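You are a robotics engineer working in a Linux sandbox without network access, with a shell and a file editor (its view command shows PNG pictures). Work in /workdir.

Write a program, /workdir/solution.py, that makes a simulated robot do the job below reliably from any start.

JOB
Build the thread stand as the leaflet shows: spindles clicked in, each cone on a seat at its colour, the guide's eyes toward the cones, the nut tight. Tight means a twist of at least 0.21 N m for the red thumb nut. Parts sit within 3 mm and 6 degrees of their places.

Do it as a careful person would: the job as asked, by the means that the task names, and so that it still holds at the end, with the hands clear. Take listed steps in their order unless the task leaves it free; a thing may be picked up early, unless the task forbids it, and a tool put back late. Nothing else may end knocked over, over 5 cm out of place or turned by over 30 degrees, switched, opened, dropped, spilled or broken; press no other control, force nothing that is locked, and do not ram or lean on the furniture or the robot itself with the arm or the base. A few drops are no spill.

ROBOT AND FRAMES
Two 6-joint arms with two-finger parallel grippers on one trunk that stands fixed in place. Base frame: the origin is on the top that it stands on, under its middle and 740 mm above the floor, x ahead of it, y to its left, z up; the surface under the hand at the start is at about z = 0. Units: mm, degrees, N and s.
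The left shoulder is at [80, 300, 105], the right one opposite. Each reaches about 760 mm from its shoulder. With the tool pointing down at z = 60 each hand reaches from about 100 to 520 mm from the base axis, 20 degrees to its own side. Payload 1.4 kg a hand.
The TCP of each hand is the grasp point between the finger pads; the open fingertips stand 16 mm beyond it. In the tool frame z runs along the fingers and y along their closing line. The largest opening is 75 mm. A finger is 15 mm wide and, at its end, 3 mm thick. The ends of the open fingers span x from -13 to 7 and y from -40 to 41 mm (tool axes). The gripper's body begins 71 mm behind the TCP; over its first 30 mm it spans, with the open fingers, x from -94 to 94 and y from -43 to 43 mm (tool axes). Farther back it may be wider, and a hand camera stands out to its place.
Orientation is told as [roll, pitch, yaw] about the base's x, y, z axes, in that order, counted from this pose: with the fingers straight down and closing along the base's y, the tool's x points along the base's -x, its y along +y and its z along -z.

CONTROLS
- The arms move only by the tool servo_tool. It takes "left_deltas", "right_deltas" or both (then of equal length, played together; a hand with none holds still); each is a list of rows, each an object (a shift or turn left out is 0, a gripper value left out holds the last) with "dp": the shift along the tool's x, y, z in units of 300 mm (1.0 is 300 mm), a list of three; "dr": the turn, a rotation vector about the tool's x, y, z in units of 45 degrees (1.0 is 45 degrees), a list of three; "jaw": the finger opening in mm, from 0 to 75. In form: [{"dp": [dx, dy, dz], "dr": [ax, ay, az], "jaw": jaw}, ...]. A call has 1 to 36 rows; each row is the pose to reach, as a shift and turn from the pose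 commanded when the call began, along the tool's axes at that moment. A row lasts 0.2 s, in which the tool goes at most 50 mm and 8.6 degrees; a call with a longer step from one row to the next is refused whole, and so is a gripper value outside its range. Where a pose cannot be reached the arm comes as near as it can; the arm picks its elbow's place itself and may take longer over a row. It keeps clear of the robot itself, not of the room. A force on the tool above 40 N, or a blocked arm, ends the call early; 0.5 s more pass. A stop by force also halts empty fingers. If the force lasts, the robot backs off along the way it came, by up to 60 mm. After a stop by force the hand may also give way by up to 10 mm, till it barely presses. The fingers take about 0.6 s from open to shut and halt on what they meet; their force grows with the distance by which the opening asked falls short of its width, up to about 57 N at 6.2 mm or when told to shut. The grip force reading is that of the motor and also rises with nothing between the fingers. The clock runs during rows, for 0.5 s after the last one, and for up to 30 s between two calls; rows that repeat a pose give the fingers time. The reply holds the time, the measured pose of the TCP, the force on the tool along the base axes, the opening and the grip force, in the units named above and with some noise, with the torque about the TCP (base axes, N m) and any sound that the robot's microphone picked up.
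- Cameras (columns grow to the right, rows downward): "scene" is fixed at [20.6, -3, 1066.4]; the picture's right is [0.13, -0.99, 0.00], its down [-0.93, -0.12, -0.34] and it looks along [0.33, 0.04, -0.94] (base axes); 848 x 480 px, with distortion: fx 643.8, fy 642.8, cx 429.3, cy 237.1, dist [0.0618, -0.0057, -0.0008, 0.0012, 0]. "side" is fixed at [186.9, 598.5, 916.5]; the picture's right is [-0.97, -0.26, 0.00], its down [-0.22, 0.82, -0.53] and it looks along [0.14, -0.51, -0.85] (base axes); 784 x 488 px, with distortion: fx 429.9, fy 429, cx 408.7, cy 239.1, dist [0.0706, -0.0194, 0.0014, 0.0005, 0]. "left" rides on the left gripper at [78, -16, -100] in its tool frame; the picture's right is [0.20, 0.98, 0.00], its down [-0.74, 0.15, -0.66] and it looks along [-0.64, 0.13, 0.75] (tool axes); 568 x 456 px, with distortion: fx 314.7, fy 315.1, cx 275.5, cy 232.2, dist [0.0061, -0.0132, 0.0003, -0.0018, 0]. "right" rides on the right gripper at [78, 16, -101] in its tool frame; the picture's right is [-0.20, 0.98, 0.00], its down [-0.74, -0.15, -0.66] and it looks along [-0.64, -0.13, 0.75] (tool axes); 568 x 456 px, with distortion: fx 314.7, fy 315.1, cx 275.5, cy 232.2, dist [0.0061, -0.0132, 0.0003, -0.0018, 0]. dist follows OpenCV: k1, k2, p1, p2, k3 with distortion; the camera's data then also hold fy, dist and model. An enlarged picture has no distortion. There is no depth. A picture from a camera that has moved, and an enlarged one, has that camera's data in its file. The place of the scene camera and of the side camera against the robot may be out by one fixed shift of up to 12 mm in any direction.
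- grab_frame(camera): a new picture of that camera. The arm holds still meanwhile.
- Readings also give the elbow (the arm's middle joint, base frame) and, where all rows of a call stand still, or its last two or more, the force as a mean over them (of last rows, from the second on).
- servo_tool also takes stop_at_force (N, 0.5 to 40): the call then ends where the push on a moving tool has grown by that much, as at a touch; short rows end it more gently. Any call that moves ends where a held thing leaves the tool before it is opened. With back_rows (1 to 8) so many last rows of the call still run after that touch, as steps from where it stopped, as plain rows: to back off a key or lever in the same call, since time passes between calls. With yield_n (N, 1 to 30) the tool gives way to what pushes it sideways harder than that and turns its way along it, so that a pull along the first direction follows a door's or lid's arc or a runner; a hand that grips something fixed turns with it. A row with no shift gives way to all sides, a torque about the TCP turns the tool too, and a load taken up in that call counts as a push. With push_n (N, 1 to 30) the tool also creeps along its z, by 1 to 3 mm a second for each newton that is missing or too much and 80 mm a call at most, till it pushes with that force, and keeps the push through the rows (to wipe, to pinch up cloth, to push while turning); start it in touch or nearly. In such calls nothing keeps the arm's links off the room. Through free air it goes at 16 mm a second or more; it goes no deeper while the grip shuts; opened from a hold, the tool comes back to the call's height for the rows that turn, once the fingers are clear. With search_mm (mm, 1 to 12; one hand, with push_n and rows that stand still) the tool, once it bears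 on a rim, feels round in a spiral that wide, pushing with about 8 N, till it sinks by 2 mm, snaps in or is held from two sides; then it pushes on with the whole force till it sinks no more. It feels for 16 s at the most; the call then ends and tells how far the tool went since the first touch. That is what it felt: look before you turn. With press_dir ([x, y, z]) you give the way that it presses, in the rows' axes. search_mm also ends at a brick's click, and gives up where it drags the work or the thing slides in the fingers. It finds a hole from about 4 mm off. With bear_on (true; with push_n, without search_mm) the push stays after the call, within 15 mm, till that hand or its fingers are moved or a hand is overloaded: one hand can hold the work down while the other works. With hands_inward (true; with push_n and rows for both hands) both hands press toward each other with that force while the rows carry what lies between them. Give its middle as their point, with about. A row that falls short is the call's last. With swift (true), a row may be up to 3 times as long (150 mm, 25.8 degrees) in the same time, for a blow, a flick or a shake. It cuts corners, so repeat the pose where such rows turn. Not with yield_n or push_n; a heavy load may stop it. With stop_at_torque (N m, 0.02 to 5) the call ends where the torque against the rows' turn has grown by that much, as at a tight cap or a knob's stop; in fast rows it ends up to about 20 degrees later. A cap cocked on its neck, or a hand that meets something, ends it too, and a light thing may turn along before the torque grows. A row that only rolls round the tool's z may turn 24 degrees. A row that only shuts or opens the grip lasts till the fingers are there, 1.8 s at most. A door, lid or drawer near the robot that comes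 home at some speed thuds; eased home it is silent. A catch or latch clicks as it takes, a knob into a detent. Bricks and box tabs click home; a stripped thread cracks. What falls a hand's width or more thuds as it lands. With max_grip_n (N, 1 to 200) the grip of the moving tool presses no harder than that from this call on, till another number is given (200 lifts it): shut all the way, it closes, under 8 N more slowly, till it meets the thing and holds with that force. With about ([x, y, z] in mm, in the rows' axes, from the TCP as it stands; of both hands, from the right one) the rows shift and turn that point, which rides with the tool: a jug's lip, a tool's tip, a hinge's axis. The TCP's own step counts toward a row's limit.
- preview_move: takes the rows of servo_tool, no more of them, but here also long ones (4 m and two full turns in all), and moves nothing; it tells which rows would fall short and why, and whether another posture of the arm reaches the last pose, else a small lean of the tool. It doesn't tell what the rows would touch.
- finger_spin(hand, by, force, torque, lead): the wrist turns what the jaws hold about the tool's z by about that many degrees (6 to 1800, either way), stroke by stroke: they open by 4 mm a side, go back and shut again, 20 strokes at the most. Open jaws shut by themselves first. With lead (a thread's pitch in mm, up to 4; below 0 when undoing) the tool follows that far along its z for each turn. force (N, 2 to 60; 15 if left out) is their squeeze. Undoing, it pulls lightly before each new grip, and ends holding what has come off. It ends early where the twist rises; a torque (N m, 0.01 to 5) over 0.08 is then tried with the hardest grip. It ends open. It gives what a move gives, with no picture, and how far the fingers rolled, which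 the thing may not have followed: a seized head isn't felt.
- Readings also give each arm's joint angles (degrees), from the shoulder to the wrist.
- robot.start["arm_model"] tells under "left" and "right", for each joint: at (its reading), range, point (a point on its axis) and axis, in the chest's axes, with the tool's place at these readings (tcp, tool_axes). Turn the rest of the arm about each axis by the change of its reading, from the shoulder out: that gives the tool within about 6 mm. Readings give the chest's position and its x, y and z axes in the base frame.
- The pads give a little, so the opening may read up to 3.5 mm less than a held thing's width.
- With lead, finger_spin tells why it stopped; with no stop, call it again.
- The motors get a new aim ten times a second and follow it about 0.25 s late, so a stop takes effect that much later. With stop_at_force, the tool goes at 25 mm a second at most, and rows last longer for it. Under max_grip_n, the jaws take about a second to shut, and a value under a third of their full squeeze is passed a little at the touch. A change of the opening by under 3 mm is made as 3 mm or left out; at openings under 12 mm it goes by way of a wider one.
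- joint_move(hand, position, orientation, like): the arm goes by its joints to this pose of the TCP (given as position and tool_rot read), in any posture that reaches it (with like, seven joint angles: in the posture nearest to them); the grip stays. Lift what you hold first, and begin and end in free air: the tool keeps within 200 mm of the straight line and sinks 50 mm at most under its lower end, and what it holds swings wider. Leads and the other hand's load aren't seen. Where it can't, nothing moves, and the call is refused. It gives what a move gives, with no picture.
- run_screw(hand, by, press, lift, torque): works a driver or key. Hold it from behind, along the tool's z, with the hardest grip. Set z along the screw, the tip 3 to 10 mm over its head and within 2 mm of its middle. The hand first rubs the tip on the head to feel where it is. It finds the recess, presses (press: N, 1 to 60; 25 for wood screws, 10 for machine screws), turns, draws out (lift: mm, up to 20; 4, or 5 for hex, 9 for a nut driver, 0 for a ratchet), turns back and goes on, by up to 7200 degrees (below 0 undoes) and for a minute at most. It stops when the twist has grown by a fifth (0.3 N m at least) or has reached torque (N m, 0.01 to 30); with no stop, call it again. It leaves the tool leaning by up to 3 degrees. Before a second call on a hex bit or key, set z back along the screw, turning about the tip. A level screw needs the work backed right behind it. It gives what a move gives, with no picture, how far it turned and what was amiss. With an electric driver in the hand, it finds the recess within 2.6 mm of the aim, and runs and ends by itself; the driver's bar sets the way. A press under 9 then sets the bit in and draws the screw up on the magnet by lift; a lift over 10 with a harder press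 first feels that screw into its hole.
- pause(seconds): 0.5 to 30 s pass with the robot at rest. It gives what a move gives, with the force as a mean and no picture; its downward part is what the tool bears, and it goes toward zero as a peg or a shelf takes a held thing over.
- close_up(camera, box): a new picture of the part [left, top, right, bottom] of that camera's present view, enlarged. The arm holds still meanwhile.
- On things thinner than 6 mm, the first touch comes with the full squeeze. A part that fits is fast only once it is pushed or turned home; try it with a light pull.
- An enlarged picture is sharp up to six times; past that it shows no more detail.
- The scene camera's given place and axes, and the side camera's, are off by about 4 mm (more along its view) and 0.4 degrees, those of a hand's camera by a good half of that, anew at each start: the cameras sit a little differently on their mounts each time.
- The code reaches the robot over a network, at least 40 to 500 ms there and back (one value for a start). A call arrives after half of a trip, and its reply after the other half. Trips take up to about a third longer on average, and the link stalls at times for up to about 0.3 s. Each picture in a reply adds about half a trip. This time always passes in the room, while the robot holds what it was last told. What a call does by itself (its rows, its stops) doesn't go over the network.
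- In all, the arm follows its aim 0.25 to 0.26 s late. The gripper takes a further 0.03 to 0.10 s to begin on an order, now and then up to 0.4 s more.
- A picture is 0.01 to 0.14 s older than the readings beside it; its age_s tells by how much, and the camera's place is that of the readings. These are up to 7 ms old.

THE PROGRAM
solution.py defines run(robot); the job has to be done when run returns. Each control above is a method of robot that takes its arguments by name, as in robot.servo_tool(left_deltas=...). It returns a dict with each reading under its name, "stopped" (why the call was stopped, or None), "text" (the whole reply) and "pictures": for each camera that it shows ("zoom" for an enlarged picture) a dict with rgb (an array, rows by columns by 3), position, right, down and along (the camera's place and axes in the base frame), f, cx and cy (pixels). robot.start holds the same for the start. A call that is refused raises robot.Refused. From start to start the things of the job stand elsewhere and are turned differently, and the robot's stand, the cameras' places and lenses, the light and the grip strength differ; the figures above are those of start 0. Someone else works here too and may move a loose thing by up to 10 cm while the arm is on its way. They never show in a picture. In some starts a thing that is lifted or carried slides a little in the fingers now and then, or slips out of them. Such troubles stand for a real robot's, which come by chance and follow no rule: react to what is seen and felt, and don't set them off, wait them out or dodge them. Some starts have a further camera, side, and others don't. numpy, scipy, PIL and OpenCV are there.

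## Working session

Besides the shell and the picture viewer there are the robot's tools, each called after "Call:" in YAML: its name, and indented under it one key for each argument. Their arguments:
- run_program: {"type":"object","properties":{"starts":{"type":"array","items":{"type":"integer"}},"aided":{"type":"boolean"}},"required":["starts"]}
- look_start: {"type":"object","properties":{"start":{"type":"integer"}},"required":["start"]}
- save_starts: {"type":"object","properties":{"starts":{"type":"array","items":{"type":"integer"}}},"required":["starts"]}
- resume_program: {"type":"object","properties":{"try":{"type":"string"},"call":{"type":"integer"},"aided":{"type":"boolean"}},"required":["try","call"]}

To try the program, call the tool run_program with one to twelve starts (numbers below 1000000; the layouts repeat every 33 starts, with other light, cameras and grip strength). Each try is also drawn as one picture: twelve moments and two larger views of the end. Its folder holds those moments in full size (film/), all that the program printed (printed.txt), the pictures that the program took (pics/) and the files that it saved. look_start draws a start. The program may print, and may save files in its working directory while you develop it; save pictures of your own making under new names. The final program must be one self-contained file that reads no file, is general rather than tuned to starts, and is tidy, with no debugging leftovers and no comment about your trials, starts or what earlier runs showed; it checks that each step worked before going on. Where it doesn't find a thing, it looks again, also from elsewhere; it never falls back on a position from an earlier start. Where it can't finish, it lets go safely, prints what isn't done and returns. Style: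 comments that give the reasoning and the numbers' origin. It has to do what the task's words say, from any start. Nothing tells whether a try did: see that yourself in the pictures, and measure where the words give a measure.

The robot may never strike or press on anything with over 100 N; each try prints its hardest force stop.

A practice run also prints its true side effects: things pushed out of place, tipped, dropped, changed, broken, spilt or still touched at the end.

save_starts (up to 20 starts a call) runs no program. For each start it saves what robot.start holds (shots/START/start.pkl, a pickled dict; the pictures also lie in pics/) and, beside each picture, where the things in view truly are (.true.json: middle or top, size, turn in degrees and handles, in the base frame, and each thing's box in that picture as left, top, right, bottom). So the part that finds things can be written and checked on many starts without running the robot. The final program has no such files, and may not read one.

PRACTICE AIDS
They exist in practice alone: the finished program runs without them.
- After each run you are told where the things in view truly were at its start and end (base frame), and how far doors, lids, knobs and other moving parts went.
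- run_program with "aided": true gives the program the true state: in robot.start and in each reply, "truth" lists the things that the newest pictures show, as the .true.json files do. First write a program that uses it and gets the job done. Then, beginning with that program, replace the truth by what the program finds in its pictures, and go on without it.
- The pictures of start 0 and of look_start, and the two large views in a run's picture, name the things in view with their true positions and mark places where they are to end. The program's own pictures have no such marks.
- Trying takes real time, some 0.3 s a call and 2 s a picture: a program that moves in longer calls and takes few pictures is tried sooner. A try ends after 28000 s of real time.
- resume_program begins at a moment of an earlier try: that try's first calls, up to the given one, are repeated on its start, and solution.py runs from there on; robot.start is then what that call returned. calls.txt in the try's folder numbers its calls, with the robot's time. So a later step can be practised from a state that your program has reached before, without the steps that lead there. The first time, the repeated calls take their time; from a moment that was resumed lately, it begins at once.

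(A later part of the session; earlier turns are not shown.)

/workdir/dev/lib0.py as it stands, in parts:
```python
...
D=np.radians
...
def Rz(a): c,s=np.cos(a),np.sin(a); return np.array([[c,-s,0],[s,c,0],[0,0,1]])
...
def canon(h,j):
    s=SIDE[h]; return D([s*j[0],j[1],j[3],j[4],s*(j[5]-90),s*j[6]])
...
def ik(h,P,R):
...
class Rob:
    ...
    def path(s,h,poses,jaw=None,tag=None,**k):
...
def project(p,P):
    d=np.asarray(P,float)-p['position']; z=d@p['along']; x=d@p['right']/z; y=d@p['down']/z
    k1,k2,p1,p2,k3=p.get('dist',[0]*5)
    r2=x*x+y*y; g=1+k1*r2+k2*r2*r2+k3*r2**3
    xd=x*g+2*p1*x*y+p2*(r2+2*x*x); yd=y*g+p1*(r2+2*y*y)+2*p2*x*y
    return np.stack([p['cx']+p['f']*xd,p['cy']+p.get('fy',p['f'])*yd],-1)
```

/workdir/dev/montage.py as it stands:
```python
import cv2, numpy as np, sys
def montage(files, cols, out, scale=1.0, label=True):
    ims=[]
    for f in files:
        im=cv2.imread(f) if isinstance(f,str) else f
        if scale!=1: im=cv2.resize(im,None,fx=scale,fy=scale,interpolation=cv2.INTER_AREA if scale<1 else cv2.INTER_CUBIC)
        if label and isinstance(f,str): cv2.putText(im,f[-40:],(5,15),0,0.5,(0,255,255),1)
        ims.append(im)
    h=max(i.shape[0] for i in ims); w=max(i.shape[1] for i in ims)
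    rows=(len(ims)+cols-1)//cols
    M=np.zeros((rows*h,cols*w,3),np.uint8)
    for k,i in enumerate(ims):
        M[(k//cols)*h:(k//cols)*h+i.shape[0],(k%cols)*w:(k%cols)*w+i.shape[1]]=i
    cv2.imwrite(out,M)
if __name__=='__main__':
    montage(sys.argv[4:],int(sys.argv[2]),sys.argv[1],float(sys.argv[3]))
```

Call:
run_program:
  starts: [0,33,20]
  aided: true

```text
start 0: the program ran to its end; ended at 146 s after 106 calls; force stops 0; side effects: none; picture: runs/005_start0/film.png
truly, at the start (base frame, mm): thread stand base middle [357.0, 2.0, 20.0], turned -89.0 degrees; grey cone seat middle [178.0, -227.0, 17.0], turned 94.0 degrees; teal thread cone middle [331.0, 472.0, 50.0], turned -114.0 degrees; grey cone seat middle [260.0, -235.0, 17.0], turned -137.0 degrees; pink thread cone middle [358.0, 299.0, 50.0], turned -67.0 degrees; grey cone seat middle [232.0, -405.0, 17.0], turned 169.0 degrees; yellow thread cone middle [191.0, 31.0, 50.0], turned 11.0 degrees; grey cone seat middle [435.0, -250.0, 17.0], turned 90.0 degrees; purple thread cone middle [332.0, 385.0, 50.0], turned 79.0 degrees; grey cone seat middle [328.0, -360.0, 17.0], turned 111.0 degrees; black thread cone middle [240.0, 336.0, 50.0], turned -149.0 degrees; square mast middle [485.0, -415.0, 104.0], turned -90.0 degrees; thread guide bar middle [487.0, 250.0, 20.0], turned -90.0 degrees; steel spindle middle [485.0, -205.0, 57.0], turned 90.0 degrees; steel spindle middle [485.0, -247.0, 57.0], turned 90.0 degrees; steel spindle middle [485.0, -289.0, 57.0], turned 90.0 degrees
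truly, at the end (base frame, mm): thread stand base middle [357.0, 2.0, 20.0], turned -89.0 degrees; grey cone seat middle [178.0, -227.0, 17.0], turned 94.0 degrees; teal thread cone middle [331.0, 472.0, 50.0], turned -114.0 degrees; grey cone seat middle [260.0, -235.0, 17.0], turned -137.0 degrees; pink thread cone middle [358.0, 299.0, 50.0], turned -67.0 degrees; grey cone seat middle [232.0, -405.0, 17.0], turned 169.0 degrees; yellow thread cone middle [191.0, 31.0, 50.0], turned 11.0 degrees; grey cone seat middle [435.0, -250.0, 17.0], turned 90.0 degrees; purple thread cone middle [332.0, 385.0, 50.0], turned 79.0 degrees; grey cone seat middle [328.0, -360.0, 17.0], turned 111.0 degrees; black thread cone middle [240.0, 336.0, 50.0], turned -149.0 degrees; square mast middle [485.0, -415.0, 104.0], turned -90.0 degrees; thread guide bar middle [487.0, 250.0, 20.0], turned -90.0 degrees; steel spindle middle [485.0, -205.0, 57.0], turned 90.0 degrees; steel spindle middle [485.0, -247.0, 57.0], turned 90.0 degrees; steel spindle middle [485.0, -289.0, 57.0], turned 90.0 degrees
{'name': 'thread stand base', 'centre': [357.0, 2.0, 20.0], 'size': [364.0, 120.0, 40.0], 'yaw': -89.0, 'tilt': 0, 'foot_top_z': [0.0, 40.0]}

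start 33: the program ran to its end; ended at 125 s after 106 calls; force stops 0; side effects: none; picture: runs/005_start33/film.png
truly, at the start (base frame, mm): thread stand base middle [357.0, 2.0, 20.0], turned -89.0 degrees; grey cone seat middle [178.0, -227.0, 17.0], turned 94.0 degrees; teal thread cone middle [331.0, 472.0, 50.0], turned -114.0 degrees; grey cone seat middle [260.0, -235.0, 17.0], turned -137.0 degrees; pink thread cone middle [358.0, 299.0, 50.0], turned -67.0 degrees; grey cone seat middle [232.0, -405.0, 17.0], turned 169.0 degrees; yellow thread cone middle [191.0, 31.0, 50.0], turned 11.0 degrees; grey cone seat middle [435.0, -250.0, 17.0], turned 90.0 degrees; purple thread cone middle [332.0, 385.0, 50.0], turned 79.0 degrees; grey cone seat middle [328.0, -360.0, 17.0], turned 111.0 degrees; black thread cone middle [240.0, 336.0, 50.0], turned -149.0 degrees; square mast middle [485.0, -415.0, 104.0], turned -90.0 degrees; thread guide bar middle [487.0, 250.0, 20.0], turned -90.0 degrees; steel spindle middle [485.0, -205.0, 57.0], turned 90.0 degrees; steel spindle middle [485.0, -247.0, 57.0], turned 90.0 degrees; steel spindle middle [485.0, -289.0, 57.0], turned 90.0 degrees
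truly, at the end (base frame, mm): thread stand base middle [357.0, 2.0, 20.0], turned -89.0 degrees; grey cone seat middle [178.0, -227.0, 17.0], turned 94.0 degrees; teal thread cone middle [331.0, 472.0, 50.0], turned -114.0 degrees; grey cone seat middle [260.0, -235.0, 17.0], turned -137.0 degrees; pink thread cone middle [358.0, 299.0, 50.0], turned -67.0 degrees; grey cone seat middle [232.0, -405.0, 17.0], turned 169.0 degrees; yellow thread cone middle [191.0, 31.0, 50.0], turned 11.0 degrees; grey cone seat middle [435.0, -250.0, 17.0], turned 90.0 degrees; purple thread cone middle [332.0, 385.0, 50.0], turned 79.0 degrees; grey cone seat middle [328.0, -360.0, 17.0], turned 111.0 degrees; black thread cone middle [240.0, 336.0, 50.0], turned -149.0 degrees; square mast middle [485.0, -415.0, 104.0], turned -90.0 degrees; thread guide bar middle [487.0, 250.0, 20.0], turned -90.0 degrees; steel spindle middle [485.0, -205.0, 57.0], turned 90.0 degrees; steel spindle middle [485.0, -247.0, 57.0], turned 90.0 degrees; steel spindle middle [485.0, -289.0, 57.0], turned 90.0 degrees
{'name': 'thread stand base', 'centre': [357.0, 2.0, 20.0], 'size': [364.0, 120.0, 40.0], 'yaw': -89.0, 'tilt': 0, 'foot_top_z': [0.0, 40.0]}

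start 20: the program ran to its end; ended at 132 s after 106 calls; force stops 0; side effects: none; picture: runs/005_start20/film.png
truly, at the start (base frame, mm): thread stand base middle [262.0, -129.0, 20.0], turned 178.0 degrees; grey cone seat middle [245.0, -364.0, 17.0], turned -59.0 degrees; teal thread cone middle [195.0, 248.0, 50.0], turned 118.0 degrees; grey cone seat middle [221.0, -520.0, 17.0], turned -52.0 degrees; pink thread cone middle [414.0, 98.0, 50.0], turned -77.0 degrees; grey cone seat middle [274.0, -626.0, 17.0], turned 33.0 degrees; yellow thread cone middle [183.0, 26.0, 50.0], turned 62.0 degrees; grey cone seat middle [397.0, -384.0, 17.0], turned 146.0 degrees; purple thread cone middle [369.0, 234.0, 50.0], turned 110.0 degrees; grey cone seat middle [388.0, -545.0, 17.0], turned 85.0 degrees; black thread cone middle [295.0, 222.0, 50.0], turned 83.0 degrees; square mast middle [485.0, -565.0, 104.0], turned -90.0 degrees; thread guide bar middle [487.0, 100.0, 20.0], turned -90.0 degrees; steel spindle middle [485.0, -355.0, 57.0], turned 90.0 degrees; steel spindle middle [485.0, -397.0, 57.0], turned 90.0 degrees; steel spindle middle [485.0, -439.0, 57.0], turned 90.0 degrees
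truly, at the end (base frame, mm): thread stand base middle [262.0, -129.0, 20.0], turned 178.0 degrees; grey cone seat middle [245.0, -364.0, 17.0], turned -59.0 degrees; teal thread cone middle [195.0, 248.0, 50.0], turned 118.0 degrees; grey cone seat middle [221.0, -520.0, 17.0], turned -52.0 degrees; pink thread cone middle [414.0, 98.0, 50.0], turned -77.0 degrees; grey cone seat middle [274.0, -626.0, 17.0], turned 33.0 degrees; yellow thread cone middle [183.0, 26.0, 50.0], turned 62.0 degrees; grey cone seat middle [397.0, -384.0, 17.0], turned 146.0 degrees; purple thread cone middle [369.0, 234.0, 50.0], turned 110.0 degrees; grey cone seat middle [388.0, -545.0, 17.0], turned 85.0 degrees; black thread cone middle [295.0, 222.0, 50.0], turned 83.0 degrees; square mast middle [485.0, -565.0, 104.0], turned -90.0 degrees; thread guide bar middle [487.0, 100.0, 20.0], turned -90.0 degrees; steel spindle middle [485.0, -355.0, 57.0], turned 90.0 degrees; steel spindle middle [485.0, -397.0, 57.0], turned 90.0 degrees; steel spindle middle [485.0, -439.0, 57.0], turned 90.0 degrees
{'name': 'thread stand base', 'centre': [262.0, -129.0, 20.0], 'size': [364.0, 120.0, 40.0], 'yaw': 178.0, 'tilt': 0, 'foot_top_z': [0.0, 40.0]}
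```

```bash
ls /workdir/runs /workdir/runs/*start0; df -h /workdir | tail -1
```

```text
/workdir/runs:
003_start11
004_start11
005_start0
005_start20
005_start33

/workdir/runs/005_start0:
calls.txt
film
film.png
log.pkl
pics
printed.txt
solution.py
/dev/vda        252G  1.8G   80G   3% /
```

```bash
cd /workdir; cat > dev/an.py <<'E'
import sys; sys.path.insert(0,'/workdir/dev')
from lib0 import *
import cv2
from montage import montage
np.set_printoptions(precision=2,suppress=True,linewidth=170)
def load(n): return pickle.load(open(f'/workdir/runs/{n}/log.pkl','rb'))
def pic(e): return list(e['reply']['pictures'].values())[0]
def bgr(p): return np.ascontiguousarray(p['rgb'][...,::-1])
E
python3 - <<'E'
import sys; sys.path.insert(0,'dev')
from an import *
L=load('005_start0')
print('dt',{n:np.mean([e['dt'] for e in L if e['name']==n]) for n in set(e['name'] for e in L)})
ims=[]
c=np.array([[x,y,16] for x,y in((-182,-60),(182,-60),(182,60),(-182,60))])@Rz(D(-89)).T+[357,2,0]
for e in L:
    if e['tag']=='cal':
        p=pic(e); im=bgr(p); uv=project(p,c); cv2.polylines(im,[uv.astype(np.int32)],True,(0,0,255),1); ims.append(im)
montage(ims[:6]+ims[22:28],4,'dev/m1.png',0.75)
for e in L:
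    if e['tag']=='pose':
        h='left' if 'left_deltas' in e['args'] else 'right'
        qc=ik(h,*e['cmd'][h]); qm=canon(h,e['reply'][h+'_joint angles'])
        if h=='right': print(np.degrees(qc).round(0),np.degrees(qm-qc),np.array(e['reply'][h+'_position'])-e['cmd'][h][0],e['reply'][h+'_contact_force'])
print(e['reply']['text'][-600:])
E
```

```text
dt {'joint_move': np.float64(0.8428946733474731), 'servo_tool': np.float64(1.6061429977416992), 'grab_frame': np.float64(0.7505972126255864), 'close_up': np.float64(0.667127768198649)}
[ 38. -22. 127.  33.  -5. -20.] [-0.47  0.56 -1.13  1.16  0.05  0.25] [ 1.7  -2.13  1.91] [2.7, 0.7, 2.1]
[ 47.  14.  71.  77.  -7. -13.] [-0.28 -0.55  0.71 -0.37  0.52 -0.12] [ 1.16 -3.14  0.18] [-3.5, -4.8, -4.9]
[ 48. -19. 118.  46.   9.   4.] [-0.3   0.67 -1.    0.79 -0.4  -0.28] [0.92 0.49 1.84] [3.2, 2.1, 2.2]
[ 11.  -9.  92.  82. -30. -56.] [ 0.53 -0.61  1.   -0.88  0.78  0.7 ] [-1.18 -0.12 -2.26] [-2.8, 1.6, -2.9]
[ 61. -19. 110.  60.  23.  42.] [-0.35  0.35 -0.38  0.3  -0.7  -0.28] [-0.02 -0.07  0.05] [2.4, 1.2, 2.4]
[ 41.  -8. 104.  56.   8.  63.] [ 0.31 -0.61  0.77  0.5   0.5  -0.39] [-4.27 -3.61 -2.42] [-2.3, -1.8, -3.0]
[57.  9. 86. 62. 18. 31.] [-0.39 -0.84  1.24 -0.85 -0.52  0.56] [-0.2  -1.74 -1.08] [-2.2, -4.2, -2.3]
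[ 33.   8.  95.  54. -17.  15.] [ 0.27  0.65 -0.39  0.28  0.46  0.19] [ 0.08  0.55 -2.56] [1.6, 1.4, 0.9]
[ 40. -17. 119.  40.  -7.   0.] [-0.29  0.51 -0.59  0.34 -0.3   0.49] [1.11 0.3  0.06] [3.0, 1.0, 1.5]
[ 18.  -1.  89.  73. -30.  -8.] [ 0.21 -0.56  0.79 -0.53  0.37  0.2 ] [-1.46  0.13 -1.08] [-4.1, 0.3, -3.4]
[ 41.   6.  95.  58.  -7. -34.] [-0.47 -0.69  0.05  0.16 -0.41  0.31] [-0.27 -1.93  3.4 ] [0.1, -0.8, 0.9]
[ 38. -20. 102.  68.  -8. -11.] [ 0.08  0.51 -0.35 -0.77  0.03 -0.37] [4.06 2.97 0.54] [1.3, 1.5, 1.9]
[55. 20. 74. 65.  7. -2.] [-0.21 -0.72  1.02  0.34 -0.43 -0.07] [-2.25 -4.62 -0.8 ] [-2.2, -4.9, -2.3]
[ 35.   5.  91.  66.  -9. -72.] [ 0.34  0.73 -0.45 -0.44  0.42  0.39] [ 2.91  3.   -1.11] [1.6, 3.1, 1.4]
[ 53. -14. 112.  49.  10.  -5.] [-0.39  0.64 -0.8   0.68 -0.69 -0.53] [0.68 0.26 0.08] [2.2, 0.7, 2.2]
[ 39.   3. 100.  48. -17. -11.] [ 0.33 -0.72  1.05  0.46  0.71  0.4 ] [-5.48 -3.6  -2.27] [-4.2, -2.0, -1.9]
[ 70. -10. 113.  49.  34.  47.] [-0.33  0.33 -0.21 -1.03 -0.55 -0.46] [1.99 3.94 0.62] [1.6, 3.0, 1.8]
[ 53.  12.  90.  58.  12. -27.] [ 0.28 -0.77  0.97 -0.56  0.59  0.39] [-1.44 -1.17  0.68] [-3.2, -3.0, -2.3]
[47. 18. 74. 73.  8. 11.] [ 0.19 -0.86  1.13 -0.78  0.25 -0.45] [-1.17 -1.    0.37] [-3.3, -3.8, -3.0]
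[47. 26. 69. 69.  8.  1.] [-0.05 -0.59  0.72  0.38 -0.1   0.4 ] [-2.94 -3.46  0.6 ] [-2.3, -5.4, -2.1]
[ 44.  -3.  87.  69.  -5. -29.] [ 0.15  0.66 -0.58 -0.59  0.26  0.31] [3.01 3.42 0.66] [2.7, 2.7, 2.4]
[ 27. -28. 106.  74. -15. -81.] [ 0.08  0.33 -0.5  -0.46  0.36  0.31] [3.39 0.98 2.4 ] [0.3, 1.7, 2.4]
ipper_width: 74.9
left_gripper_force: 0.0
left_joint angles: [-34.9, 0.9, 0.0, 67.4, 77.6, 89.6, -0.4]
left_elbow: [80.0, 314.0, 368.8]
right_position: [330.3, -488.4, 300.7]
right_tool_rot: [-0.1, -35.5, -34.7]
right_contact_force: [-1.2, 1.0, -1.0]
right_wrist_torque: [0.0, -0.02, 0.02]
right_gripper_width: 74.9
right_gripper_force: 0.1
right_joint angles: [-34.8, 1.1, 0.0, 65.4, 78.0, 90.0, -0.1]
right_elbow: [80.9, -313.9, 368.9]
left joints allow a turn about the tool's z of: [120.0, -120.0]
chest position: [-0.0, 0.1, 105.0]
chest axes: [[1.0, 0.0, 0.0], [0.0, 1.0, 0.0], [0.0, 0.0, 1.0]]
```

View /workdir/dev/m1.png

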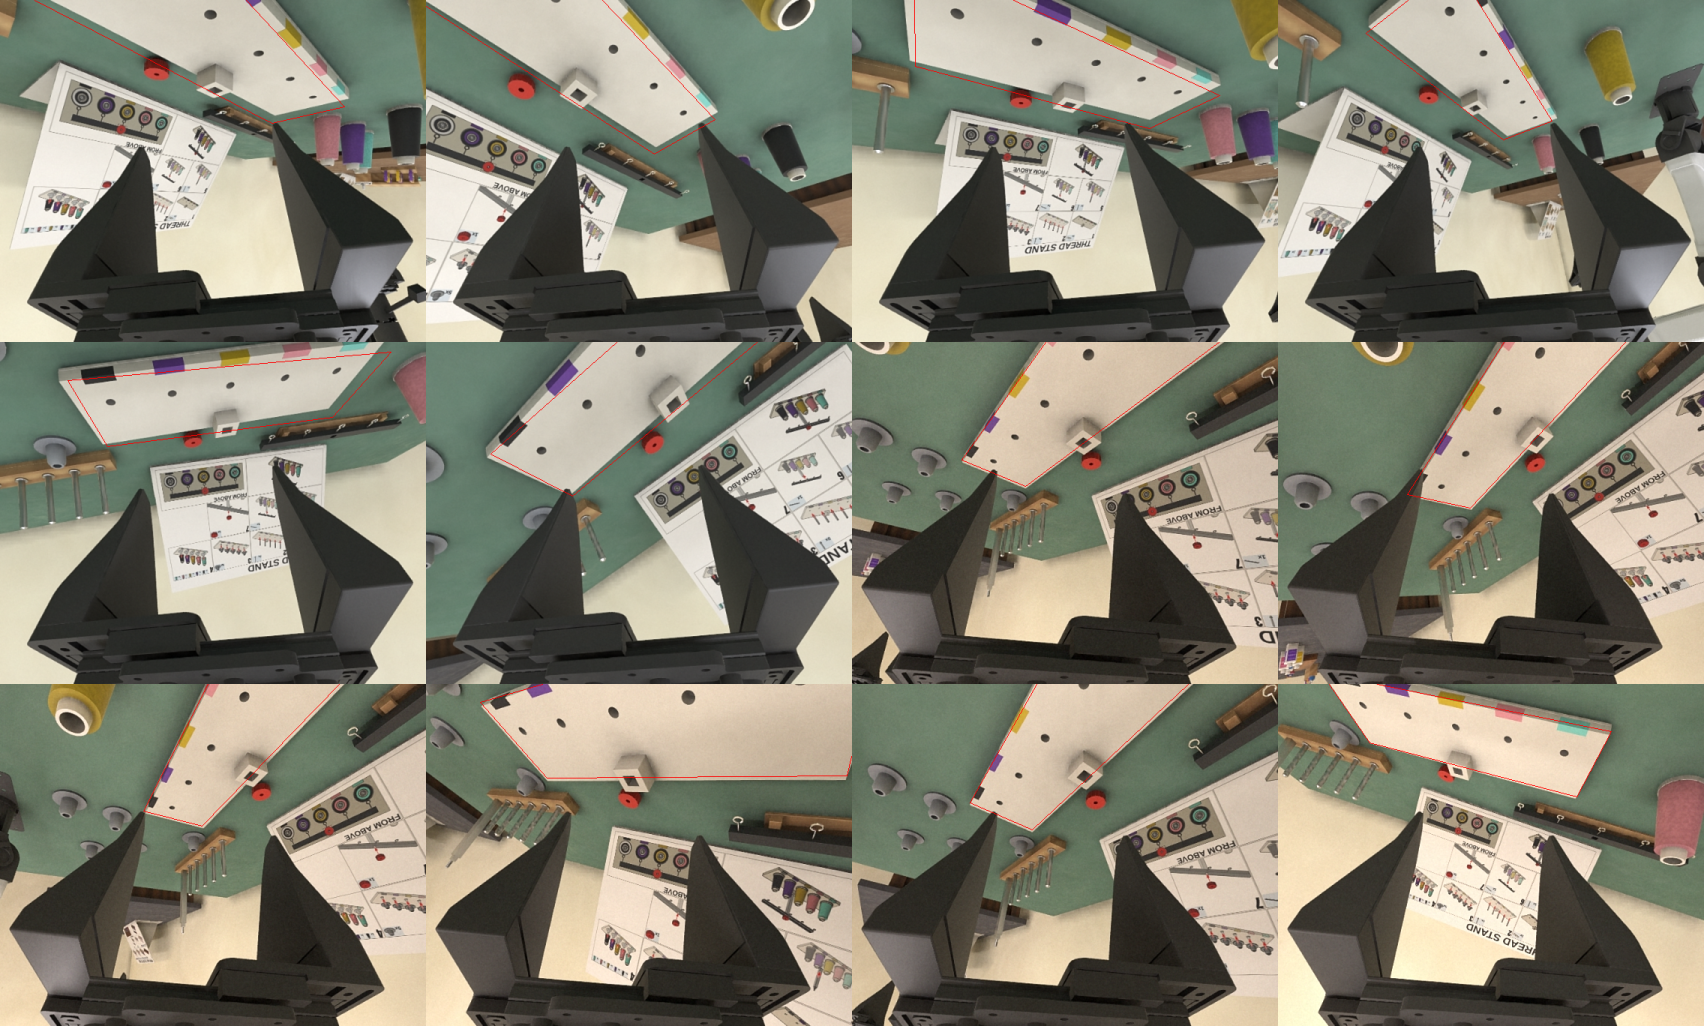

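```bash
cd /workdir; cat > dev/vis0.py <<'E'
import numpy as np, cv2
from scipy.spatial.transform import Rotation as Ro
from scipy.optimize import least_squares
def unit(v): return v/np.linalg.norm(v,axis=-1,keepdims=True)
def expm(w): return Ro.from_rotvec(w).as_matrix()
class View:
    def __init__(s,p):
        s.p=p; s.C=np.array(p['position'],float); R=np.stack([p['right'],p['down'],p['along']],1); u,_,v=np.linalg.svd(R); s.R=u@v
        s.f=np.array([p['f'],p.get('fy',p['f'])]); s.c=np.array([p['cx'],p['cy']])+OFF; s.k=p.get('dist',np.zeros(5))
        s.img=cv2.GaussianBlur(p['rgb'].astype(np.float32),(0,0),0.7); s.h,s.w=s.img.shape[:2]
    def proj_cam(s,X):
        z=np.maximum(X[...,2],1); x=X[...,0]/z; y=X[...,1]/z
        k1,k2,p1,p2,k3=s.k; r2=np.minimum(x*x+y*y,2.5); g=1+k1*r2+k2*r2*r2
        return np.stack([x*g+2*p1*x*y+p2*(r2+2*x*x),y*g+p1*(r2+2*y*y)+2*p2*x*y],-1)*s.f+s.c
    def project(s,P): return s.proj_cam((P-s.C)@s.R)
    def ray(s,uv):
        t=(np.asarray(uv,float)-s.c)/s.f; x=t.copy()
        for _ in range(8): x=x+t-(s.proj_cam(np.concatenate([x,x[...,:1]*0+1],-1)*10)-s.c)/s.f
        return unit(np.concatenate([x,x[...,:1]*0+1],-1))@s.R.T
    def hit(s,uv,z): d=s.ray(uv); return s.C+d*((z-s.C[2])/d[...,2:3])
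    def sample(s,uv): 
        uv=uv.astype(np.float32); return cv2.remap(s.img,uv[...,0],uv[...,1],cv2.INTER_LINEAR,borderMode=cv2.BORDER_REPLICATE)
OFF=0.0
def seg(a,b,out,n):
    a=np.array(a,float);b=np.array(b,float); t=(np.arange(n)+.5)/n; t=0.04+0.92*t
    return np.hstack([a+(b-a)*t[:,None],np.tile(unit(b-a),(n,1)),np.tile(out,(n,1))])
def circ(c,r,n,sgn=1,a0=0,a1=2*np.pi):
    a=a0+(a1-a0)*(np.arange(n)+.5)/n; e=np.stack([np.cos(a),np.sin(a),0*a],1)
    return np.hstack([np.array(c)+r*e,np.stack([-e[:,1],e[:,0],0*a],1),sgn*e])
def rect(c,hx,hy,step,sgn=1):
    o=[];c=np.array(c,float)
    for (x0,y0,x1,y1,ox,oy) in((-1,-1,1,-1,0,-1),(1,-1,1,1,1,0),(1,1,-1,1,0,1),(-1,1,-1,-1,-1,0)):
        a=c+[x0*hx,y0*hy,0];b=c+[x1*hx,y1*hy,0]; o.append(seg(a,b,[sgn*ox,sgn*oy,0],max(4,int(np.linalg.norm(a-b)/step))))
    return np.vstack(o)
def normals(v,E,R,t):
    P=E[:,:3]@R.T+t; uv=v.project(P); d=unit(v.project(P+0.2*E[:,3:6]@R.T)-uv+1e-9); n=np.stack([-d[:,1],d[:,0]],1)
    s=np.sign(((v.project(P+0.2*E[:,6:9]@R.T)-uv)*n).sum(1)); return uv,n*s[:,None]
def search(v,uv,n,pol,rng,thr=4):
    s=np.arange(-rng-1,rng+1.01,0.5); d=np.stack([n[:,1],-n[:,0]],1)
    pr=sum(v.sample(uv[:,None]+n[:,None]*s[None,:,None]+d[:,None]*k) for k in(-1,0,1))/3
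    g=pr[:,2:]-pr[:,:-2]; s=s[1:-1]
    r=np.where(pol[:,None]==0,np.linalg.norm(g,axis=2)/np.sqrt(3),-g.mean(2)*pol[:,None])
    pk=(r[:,1:-1]>=r[:,2:])&(r[:,1:-1]>r[:,:-2])&(r[:,1:-1]>thr)
    sc=np.where(pk,np.sqrt(np.maximum(r[:,1:-1],0))*np.exp(-0.5*(s[1:-1]/(0.7*rng))**2),0); i=sc.argmax(1)+1; k=np.arange(len(i))
    a,b,c=r[k,i-1],r[k,i],r[k,i+1]; off=s[i]+0.25*(a-c)/np.minimum(a-2*b+c,-1e-6)
    ok=(sc.max(1)>0)&(uv>3).all(1)&(uv<[v.w-4,v.h-4]).all(1)
    return off,ok,b
def shift_search(v,uv,n,pol,rng,cap=12,blur=1.5):
    g=cv2.GaussianBlur(v.img.mean(2),(0,0),blur); gx=cv2.Sobel(g,cv2.CV_32F,1,0)/8; gy=cv2.Sobel(g,cv2.CV_32F,0,1)/8
    m=np.maximum(np.hypot(gx,gy),cap/blur); gx=np.pad(gx/m,rng); gy=np.pad(gy/m,rng)
    S=np.zeros((2*rng+1,)*2,np.float32)
    for (x,y),nn,p in zip(np.round(uv).astype(int),n,pol):
        if 0<=x<v.w and 0<=y<v.h:
            a=-(gx[y:y+2*rng+1,x:x+2*rng+1]*nn[0]+gy[y:y+2*rng+1,x:x+2*rng+1]*nn[1]); a=np.abs(a) if p==0 else np.maximum(a*p,0); S+=a**3
    j,i=np.unravel_index(S.argmax(),S.shape); return np.array([i-rng,j-rng]),S.max()
E
cat > dev/t1.py <<'E'
from an import *
import vis0
from vis0 import *
G0=dict(T=16,hy=-18,hr=5.2,pitch=70,sy=40,so=16,si=7.3,sz=40,L=182,W=60,mw=16,md=9)
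def base_edges(G):
    T=G['T']; o=[]
    e=rect([0,0,T],G['L'],G['W'],5); m=(e[:,1]<-50)&(np.abs((np.arange(len(e))*0+rect([0,0,T],182,60,5)[:,0]+35)%70-35)<19) if len(e)==len(rect([0,0,T],182,60,5)) else None
    e=np.vstack([seg([-G['L'],G['W'],T],[G['L'],G['W'],T],[0,1,0],60),seg([-G['L'],-G['W'],T],[-G['L'],G['W'],T],[-1,0,0],20),seg([G['L'],-G['W'],T],[G['L'],G['W'],T],[1,0,0],20)]+[seg([x-12,-G['W'],T],[x+12,-G['W'],T],[0,-1,0],5) for x in(-105,-35,35,105)])
    o.append((e,1))
    for k in range(-2,3):
        x=k*G['pitch']; o.append((circ([x,G['hy'],T],G['hr'],16,-1),1))
        y=-G['W']+G['md']
        o.append((np.vstack([seg([x-G['mw'],y,T],[x+G['mw'],y,T],[0,-1,0],8),seg([x-G['mw'],y-6,T],[x-G['mw'],y-1,T],[1,0,0],2),seg([x+G['mw'],y-6,T],[x+G['mw'],y-1,T],[-1,0,0],2)]),1))
    o.append((rect([0,G['sy'],G['sz']],G['si'],G['si'],100,-1),1))
    o.append((rect([0,G['sy'],G['sz']],G['so'],G['so'],100,1),0))
    return np.vstack([a for a,b in o]),np.concatenate([[b]*len(a) for a,b in o])
def localize(v,G,R,t,coarse=True):
    E,pol=base_edges(G); P=E[:,:3]@R.T+t
    if coarse:
        uv,n=normals(v,E,R,t); sh,_=shift_search(v,uv,n,pol,int(v.f[0]*0.12),blur=2.5)
        m=(uv>0).all(1)&(uv<[v.w,v.h]).all(1); a=v.ray(uv[m].mean(0)+sh); b=v.ray(uv[m].mean(0)); v.R=expm(np.cross(a,b))@v.R
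    for rng in ((10,8,6,4,3,2,2) if coarse else (3,2,1.5)):
        uv,n=normals(v,E,R,t); off,ok,st=search(v,uv,n,pol,rng); tg=uv+n*off[:,None]; Rc,C=v.R,v.C
        def res(x): return np.r_[((v.proj_cam((P[ok]-C-x[3:])@(expm(x[:3]/300)@Rc))-tg[ok])*n[ok]).sum(1),x/20]
        r=least_squares(res,np.zeros(6),loss='cauchy',f_scale=rng/5); v.R=expm(r.x[:3]/300)@Rc; v.C=C+r.x[3:]
    good=ok.copy(); good[ok]=np.abs(r.fun[:-6])<0.8
    return good,tg,n,np.sqrt(np.mean(r.fun[:-6][np.abs(r.fun[:-6])<0.8]**2))
if __name__=='__main__':
    L=load('005_start0'); R=Rz(D(-89)); t=np.array([357,2,0.]); G=dict(G0)
    V=[View(pic(e)) for e in L if e['tag']=='cal'][::2]
    keys=['hy','hr','pitch','sy','so','si','sz','W','mw','md']
    for it in range(4):
        obs=[localize(v,G,R,t,it<2) for v in V]
        print([(o[0].sum().item(),round(o[3].item(),2)) for o in obs])
        def res(x):
            g=dict(G); g.update(zip(keys,x[:len(keys)])); P=base_edges(g)[0][:,:3]@R.T+t; out=[]
            for i,(v,o) in enumerate(zip(V,obs)):
                y=x[len(keys)+6*i:][:6]; E,pol=base_edges(G) if 0 else (0,0)
                ok=o[4]; out.append(((v.proj_cam((P[ok]-v.C-y[3:])@(expm(y[:3]/300)@v.R))-o[1][ok])*o[2][ok]).sum(1))
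            return np.concatenate(out)
        E,pol=base_edges(G); obs2=[]
        for v in V:
            uv,n=normals(v,E,R,t); off,ok,_=search(v,uv,n,pol,4 if it<2 else 2); obs2.append((0,uv+n*off[:,None],n,0,ok))
        obs=obs2
        r=least_squares(res,np.r_[[G[k] for k in keys],np.zeros(6*len(V))],loss='cauchy',f_scale=1 if it<2 else .3,max_nfev=8)
        G.update(zip(keys,r.x)); print({k:round(float(v),2) for k,v in G.items()})
    ims=[]
    for v in V[::4]:
        im=cv2.resize(bgr(v.p),None,fx=2,fy=2,interpolation=cv2.INTER_CUBIC)[:500]; uv=v.project(base_edges(G)[0][:,:3]@R.T+t)
        for p in uv*2+.5: cv2.circle(im,(int(p[0]*4),int(p[1]*4)),4,(0,0,255),-1,16,2)
        ims.append(im)
    montage(ims,2,'m1.png',0.8)
E
cd dev; time python3 t1.py
```

```text
[(126, 0.31), (149, 0.36), (178, 0.31), (141, 0.32), (140, 0.35), (123, 0.25), (105, 0.28), (141, 0.35), (168, 0.24), (112, 0.21), (103, 0.21), (124, 0.29), (127, 0.28), (123, 0.25), (105, 0.23), (122, 0.31), (104, 0.28), (122, 0.27), (165, 0.25), (174, 0.32), (124, 0.22), (99, 0.28)]
{'T': 16.0, 'hy': -21.26, 'hr': 4.36, 'pitch': 71.57, 'sy': 39.62, 'so': 15.67, 'si': 7.39, 'sz': 37.69, 'L': 182.0, 'W': 59.61, 'mw': 16.06, 'md': 8.38}
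[(200, 0.23), (232, 0.26), (258, 0.26), (198, 0.3), (214, 0.23), (168, 0.26), (148, 0.26), (207, 0.25), (234, 0.25), (185, 0.34), (171, 0.23), (198, 0.27), (202, 0.25), (185, 0.28), (151, 0.29), (177, 0.28), (176, 0.26), (184, 0.31), (255, 0.24), (257, 0.26), (165, 0.26), (145, 0.27)]
{'T': 16.0, 'hy': -21.85, 'hr': 5.07, 'pitch': 71.92, 'sy': 39.83, 'so': 15.93, 'si': 7.47, 'sz': 37.61, 'L': 182.0, 'W': 59.8, 'mw': 16.1, 'md': 8.18}
[(219, 0.14), (259, 0.14), (285, 0.13), (239, 0.16), (244, 0.15), (188, 0.16), (175, 0.12), (222, 0.13), (270, 0.15), (219, 0.15), (180, 0.12), (215, 0.12), (218, 0.13), (195, 0.17), (176, 0.14), (202, 0.19), (193, 0.12), (224, 0.16), (283, 0.14), (276, 0.11), (190, 0.17), (177, 0.14)]
{'T': 16.0, 'hy': -22.03, 'hr': 5.1, 'pitch': 71.93, 'sy': 39.89, 'so': 15.99, 'si': 7.49, 'sz': 37.77, 'L': 182.0, 'W': 60.09, 'mw': 16.11, 'md': 8.2}
[(219, 0.13), (259, 0.13), (285, 0.14), (240, 0.15), (244, 0.14), (188, 0.12), (175, 0.11), (223, 0.12), (271, 0.15), (220, 0.1), (180, 0.12), (217, 0.12), (218, 0.12), (196, 0.15), (176, 0.11), (203, 0.17), (194, 0.11), (225, 0.15), (283, 0.14), (276, 0.11), (189, 0.15), (177, 0.13)]
{'T': 16.0, 'hy': -22.03, 'hr': 5.1, 'pitch': 71.93, 'sy': 39.89, 'so': 15.99, 'si': 7.5, 'sz': 37.76, 'L': 182.0, 'W': 60.09, 'mw': 16.11, 'md': 8.2}
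real	0m12.473s
user	0m16.221s
sys	0m0.204s
```

View /workdir/dev/m1.png

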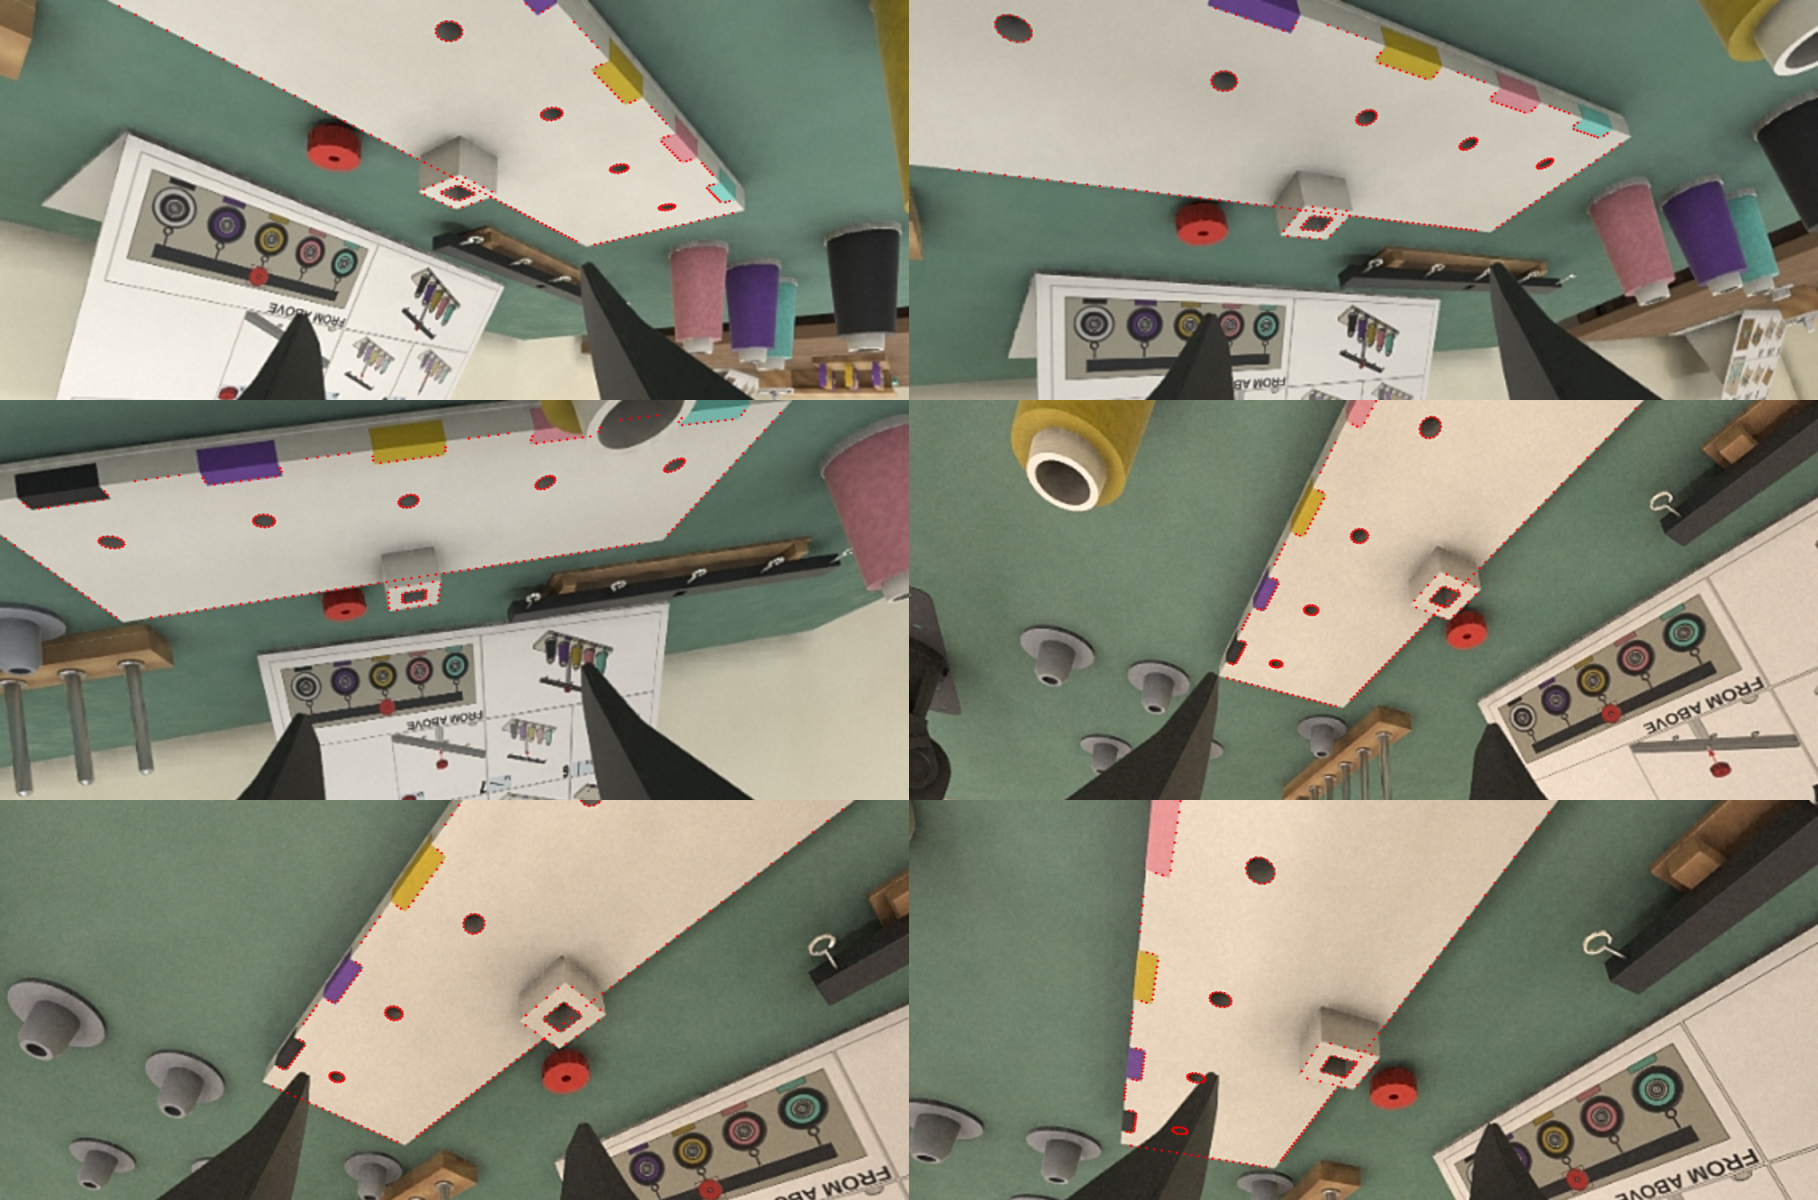

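```bash
cd /workdir/dev; cat > t2.py <<'E'
from t1 import *
G=dict(T=18,hy=-22,hr=5.15,pitch=72,sy=40,so=16,si=7.5,sz=40,L=182,W=60,mw=16.1,md=8.15)
if __name__=='__main__':
  out={}
  for run,yaw,t in(('005_start0',-89,[357,2,0.]),('005_start33',-89,[357,2,0.]),('005_start20',178,[262,-129,0.])):
    L=load(run); R=Rz(D(yaw)); t=np.array(t); rec=[]; prev={}
    for e in L:
        if e['tag']=='pose':
            h='left' if 'left_deltas' in e['args'] else 'right'; pe=e
        if e['tag']=='cal':
            v=View(pic(e)); Rn,Cn=v.R.copy(),v.C.copy(); localize(v,G,R,t); o=localize(v,G,R,t,False)
            rec.append(dict(h=h,q=canon(h,e['last'][h+'_joint angles']),qc=ik(h,*e['cmd'][h]),Rn=Rn,Cn=Cn,R=v.R,C=v.C,n=o[0].sum(),rms=o[3],F=pe['reply'][h+'_contact_force']))
            lastv=v
        if e['tag']=='z':
            v=View(pic(e)); v.R,v.C=lastv.R.copy(),lastv.C.copy(); E,pol=base_edges(G); uv,n=normals(v,E,R,t); off,ok,_=search(v,uv,n,pol,2)
            s=least_squares(lambda x:n[ok]@x-off[ok],[0,0],loss='cauchy',f_scale=.3).x; print('zoom shift',v.f[0]/314.7,s,ok.sum())
    out[run]=rec; print([(int(r['n']),round(float(r['rms']),2)) for r in rec])
  pickle.dump(out,open('cal.pkl','wb'))
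E
python3 t2.py
```

```text
zoom shift 2.0241499841118524 [0.38 0.46] 173
zoom shift 2.0241499841118524 [0.37 0.23] 129
zoom shift 2.0241499841118524 [0.34 0.47] 188
zoom shift 2.0241499841118524 [0.52 0.37] 197
zoom shift 2.0241499841118524 [0.38 0.43] 203
zoom shift 2.0241499841118524 [0.45 0.21] 139
[(219, 0.17), (196, 0.15), (259, 0.16), (260, 0.18), (285, 0.17), (172, 0.13), (239, 0.18), (255, 0.16), (244, 0.17), (246, 0.2), (188, 0.17), (240, 0.16), (175, 0.15), (223, 0.19), (224, 0.17), (199, 0.17), (270, 0.18), (151, 0.16), (220, 0.14), (182, 0.17), (180, 0.16), (228, 0.19), (216, 0.15), (209, 0.15), (218, 0.16), (196, 0.18), (195, 0.19), (265, 0.14), (176, 0.16), (198, 0.17), (203, 0.2), (265, 0.16), (194, 0.15), (238, 0.17), (224, 0.15), (228, 0.16), (283, 0.16), (282, 0.17), (276, 0.14), (188, 0.17), (189, 0.18), (286, 0.16), (177, 0.15), (220, 0.2)]
zoom shift 2.0241499841118524 [0.27 0.3 ] 175
zoom shift 2.0241499841118524 [0.53 0.13] 133
zoom shift 2.0241499841118524 [0.24 0.35] 200
zoom shift 2.0241499841118524 [0.63 0.18] 189
zoom shift 2.0241499841118524 [0.38 0.28] 198
zoom shift 2.0241499841118524 [ 0.47 -0.05] 146
[(218, 0.28), (195, 0.3), (258, 0.29), (250, 0.3), (278, 0.29), (172, 0.28), (244, 0.29), (250, 0.27), (245, 0.28), (251, 0.32), (185, 0.34), (238, 0.32), (175, 0.28), (209, 0.3), (222, 0.29), (195, 0.29), (261, 0.3), (148, 0.27), (219, 0.27), (183, 0.27), (179, 0.33), (212, 0.32), (202, 0.28), (198, 0.26), (208, 0.3), (190, 0.26), (184, 0.32), (260, 0.26), (174, 0.32), (191, 0.24), (204, 0.33), (248, 0.25), (190, 0.27), (215, 0.22), (196, 0.22), (215, 0.22), (281, 0.25), (282, 0.26), (268, 0.27), (183, 0.27), (179, 0.26), (286, 0.27), (174, 0.3), (213, 0.32)]
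zoom shift 2.0241499841118524 [0.55 0.33] 201
zoom shift 2.0241499841118524 [ 0.94 -0.25] 173
zoom shift 2.0241499841118524 [0.44 0.25] 145
zoom shift 2.0241499841118524 [0.38 0.22] 175
zoom shift 2.0241499841118524 [0.41 0.3 ] 174
zoom shift 2.0241499841118524 [0.49 0.22] 199
[(229, 0.2), (227, 0.18), (221, 0.18), (154, 0.17), (192, 0.18), (197, 0.2), (212, 0.17), (214, 0.18), (155, 0.16), (209, 0.2), (185, 0.16), (155, 0.16), (281, 0.17), (179, 0.24), (217, 0.2), (180, 0.21), (187, 0.2), (287, 0.2), (262, 0.2), (186, 0.16), (195, 0.19), (206, 0.17), (182, 0.23), (216, 0.27), (182, 0.25), (194, 0.21), (208, 0.22), (187, 0.24), (196, 0.25), (212, 0.26), (250, 0.26), (286, 0.29), (221, 0.23), (248, 0.27), (217, 0.27), (280, 0.24), (215, 0.24), (281, 0.26), (212, 0.29), (241, 0.28), (225, 0.26), (276, 0.24), (217, 0.26), (149, 0.23)]
```

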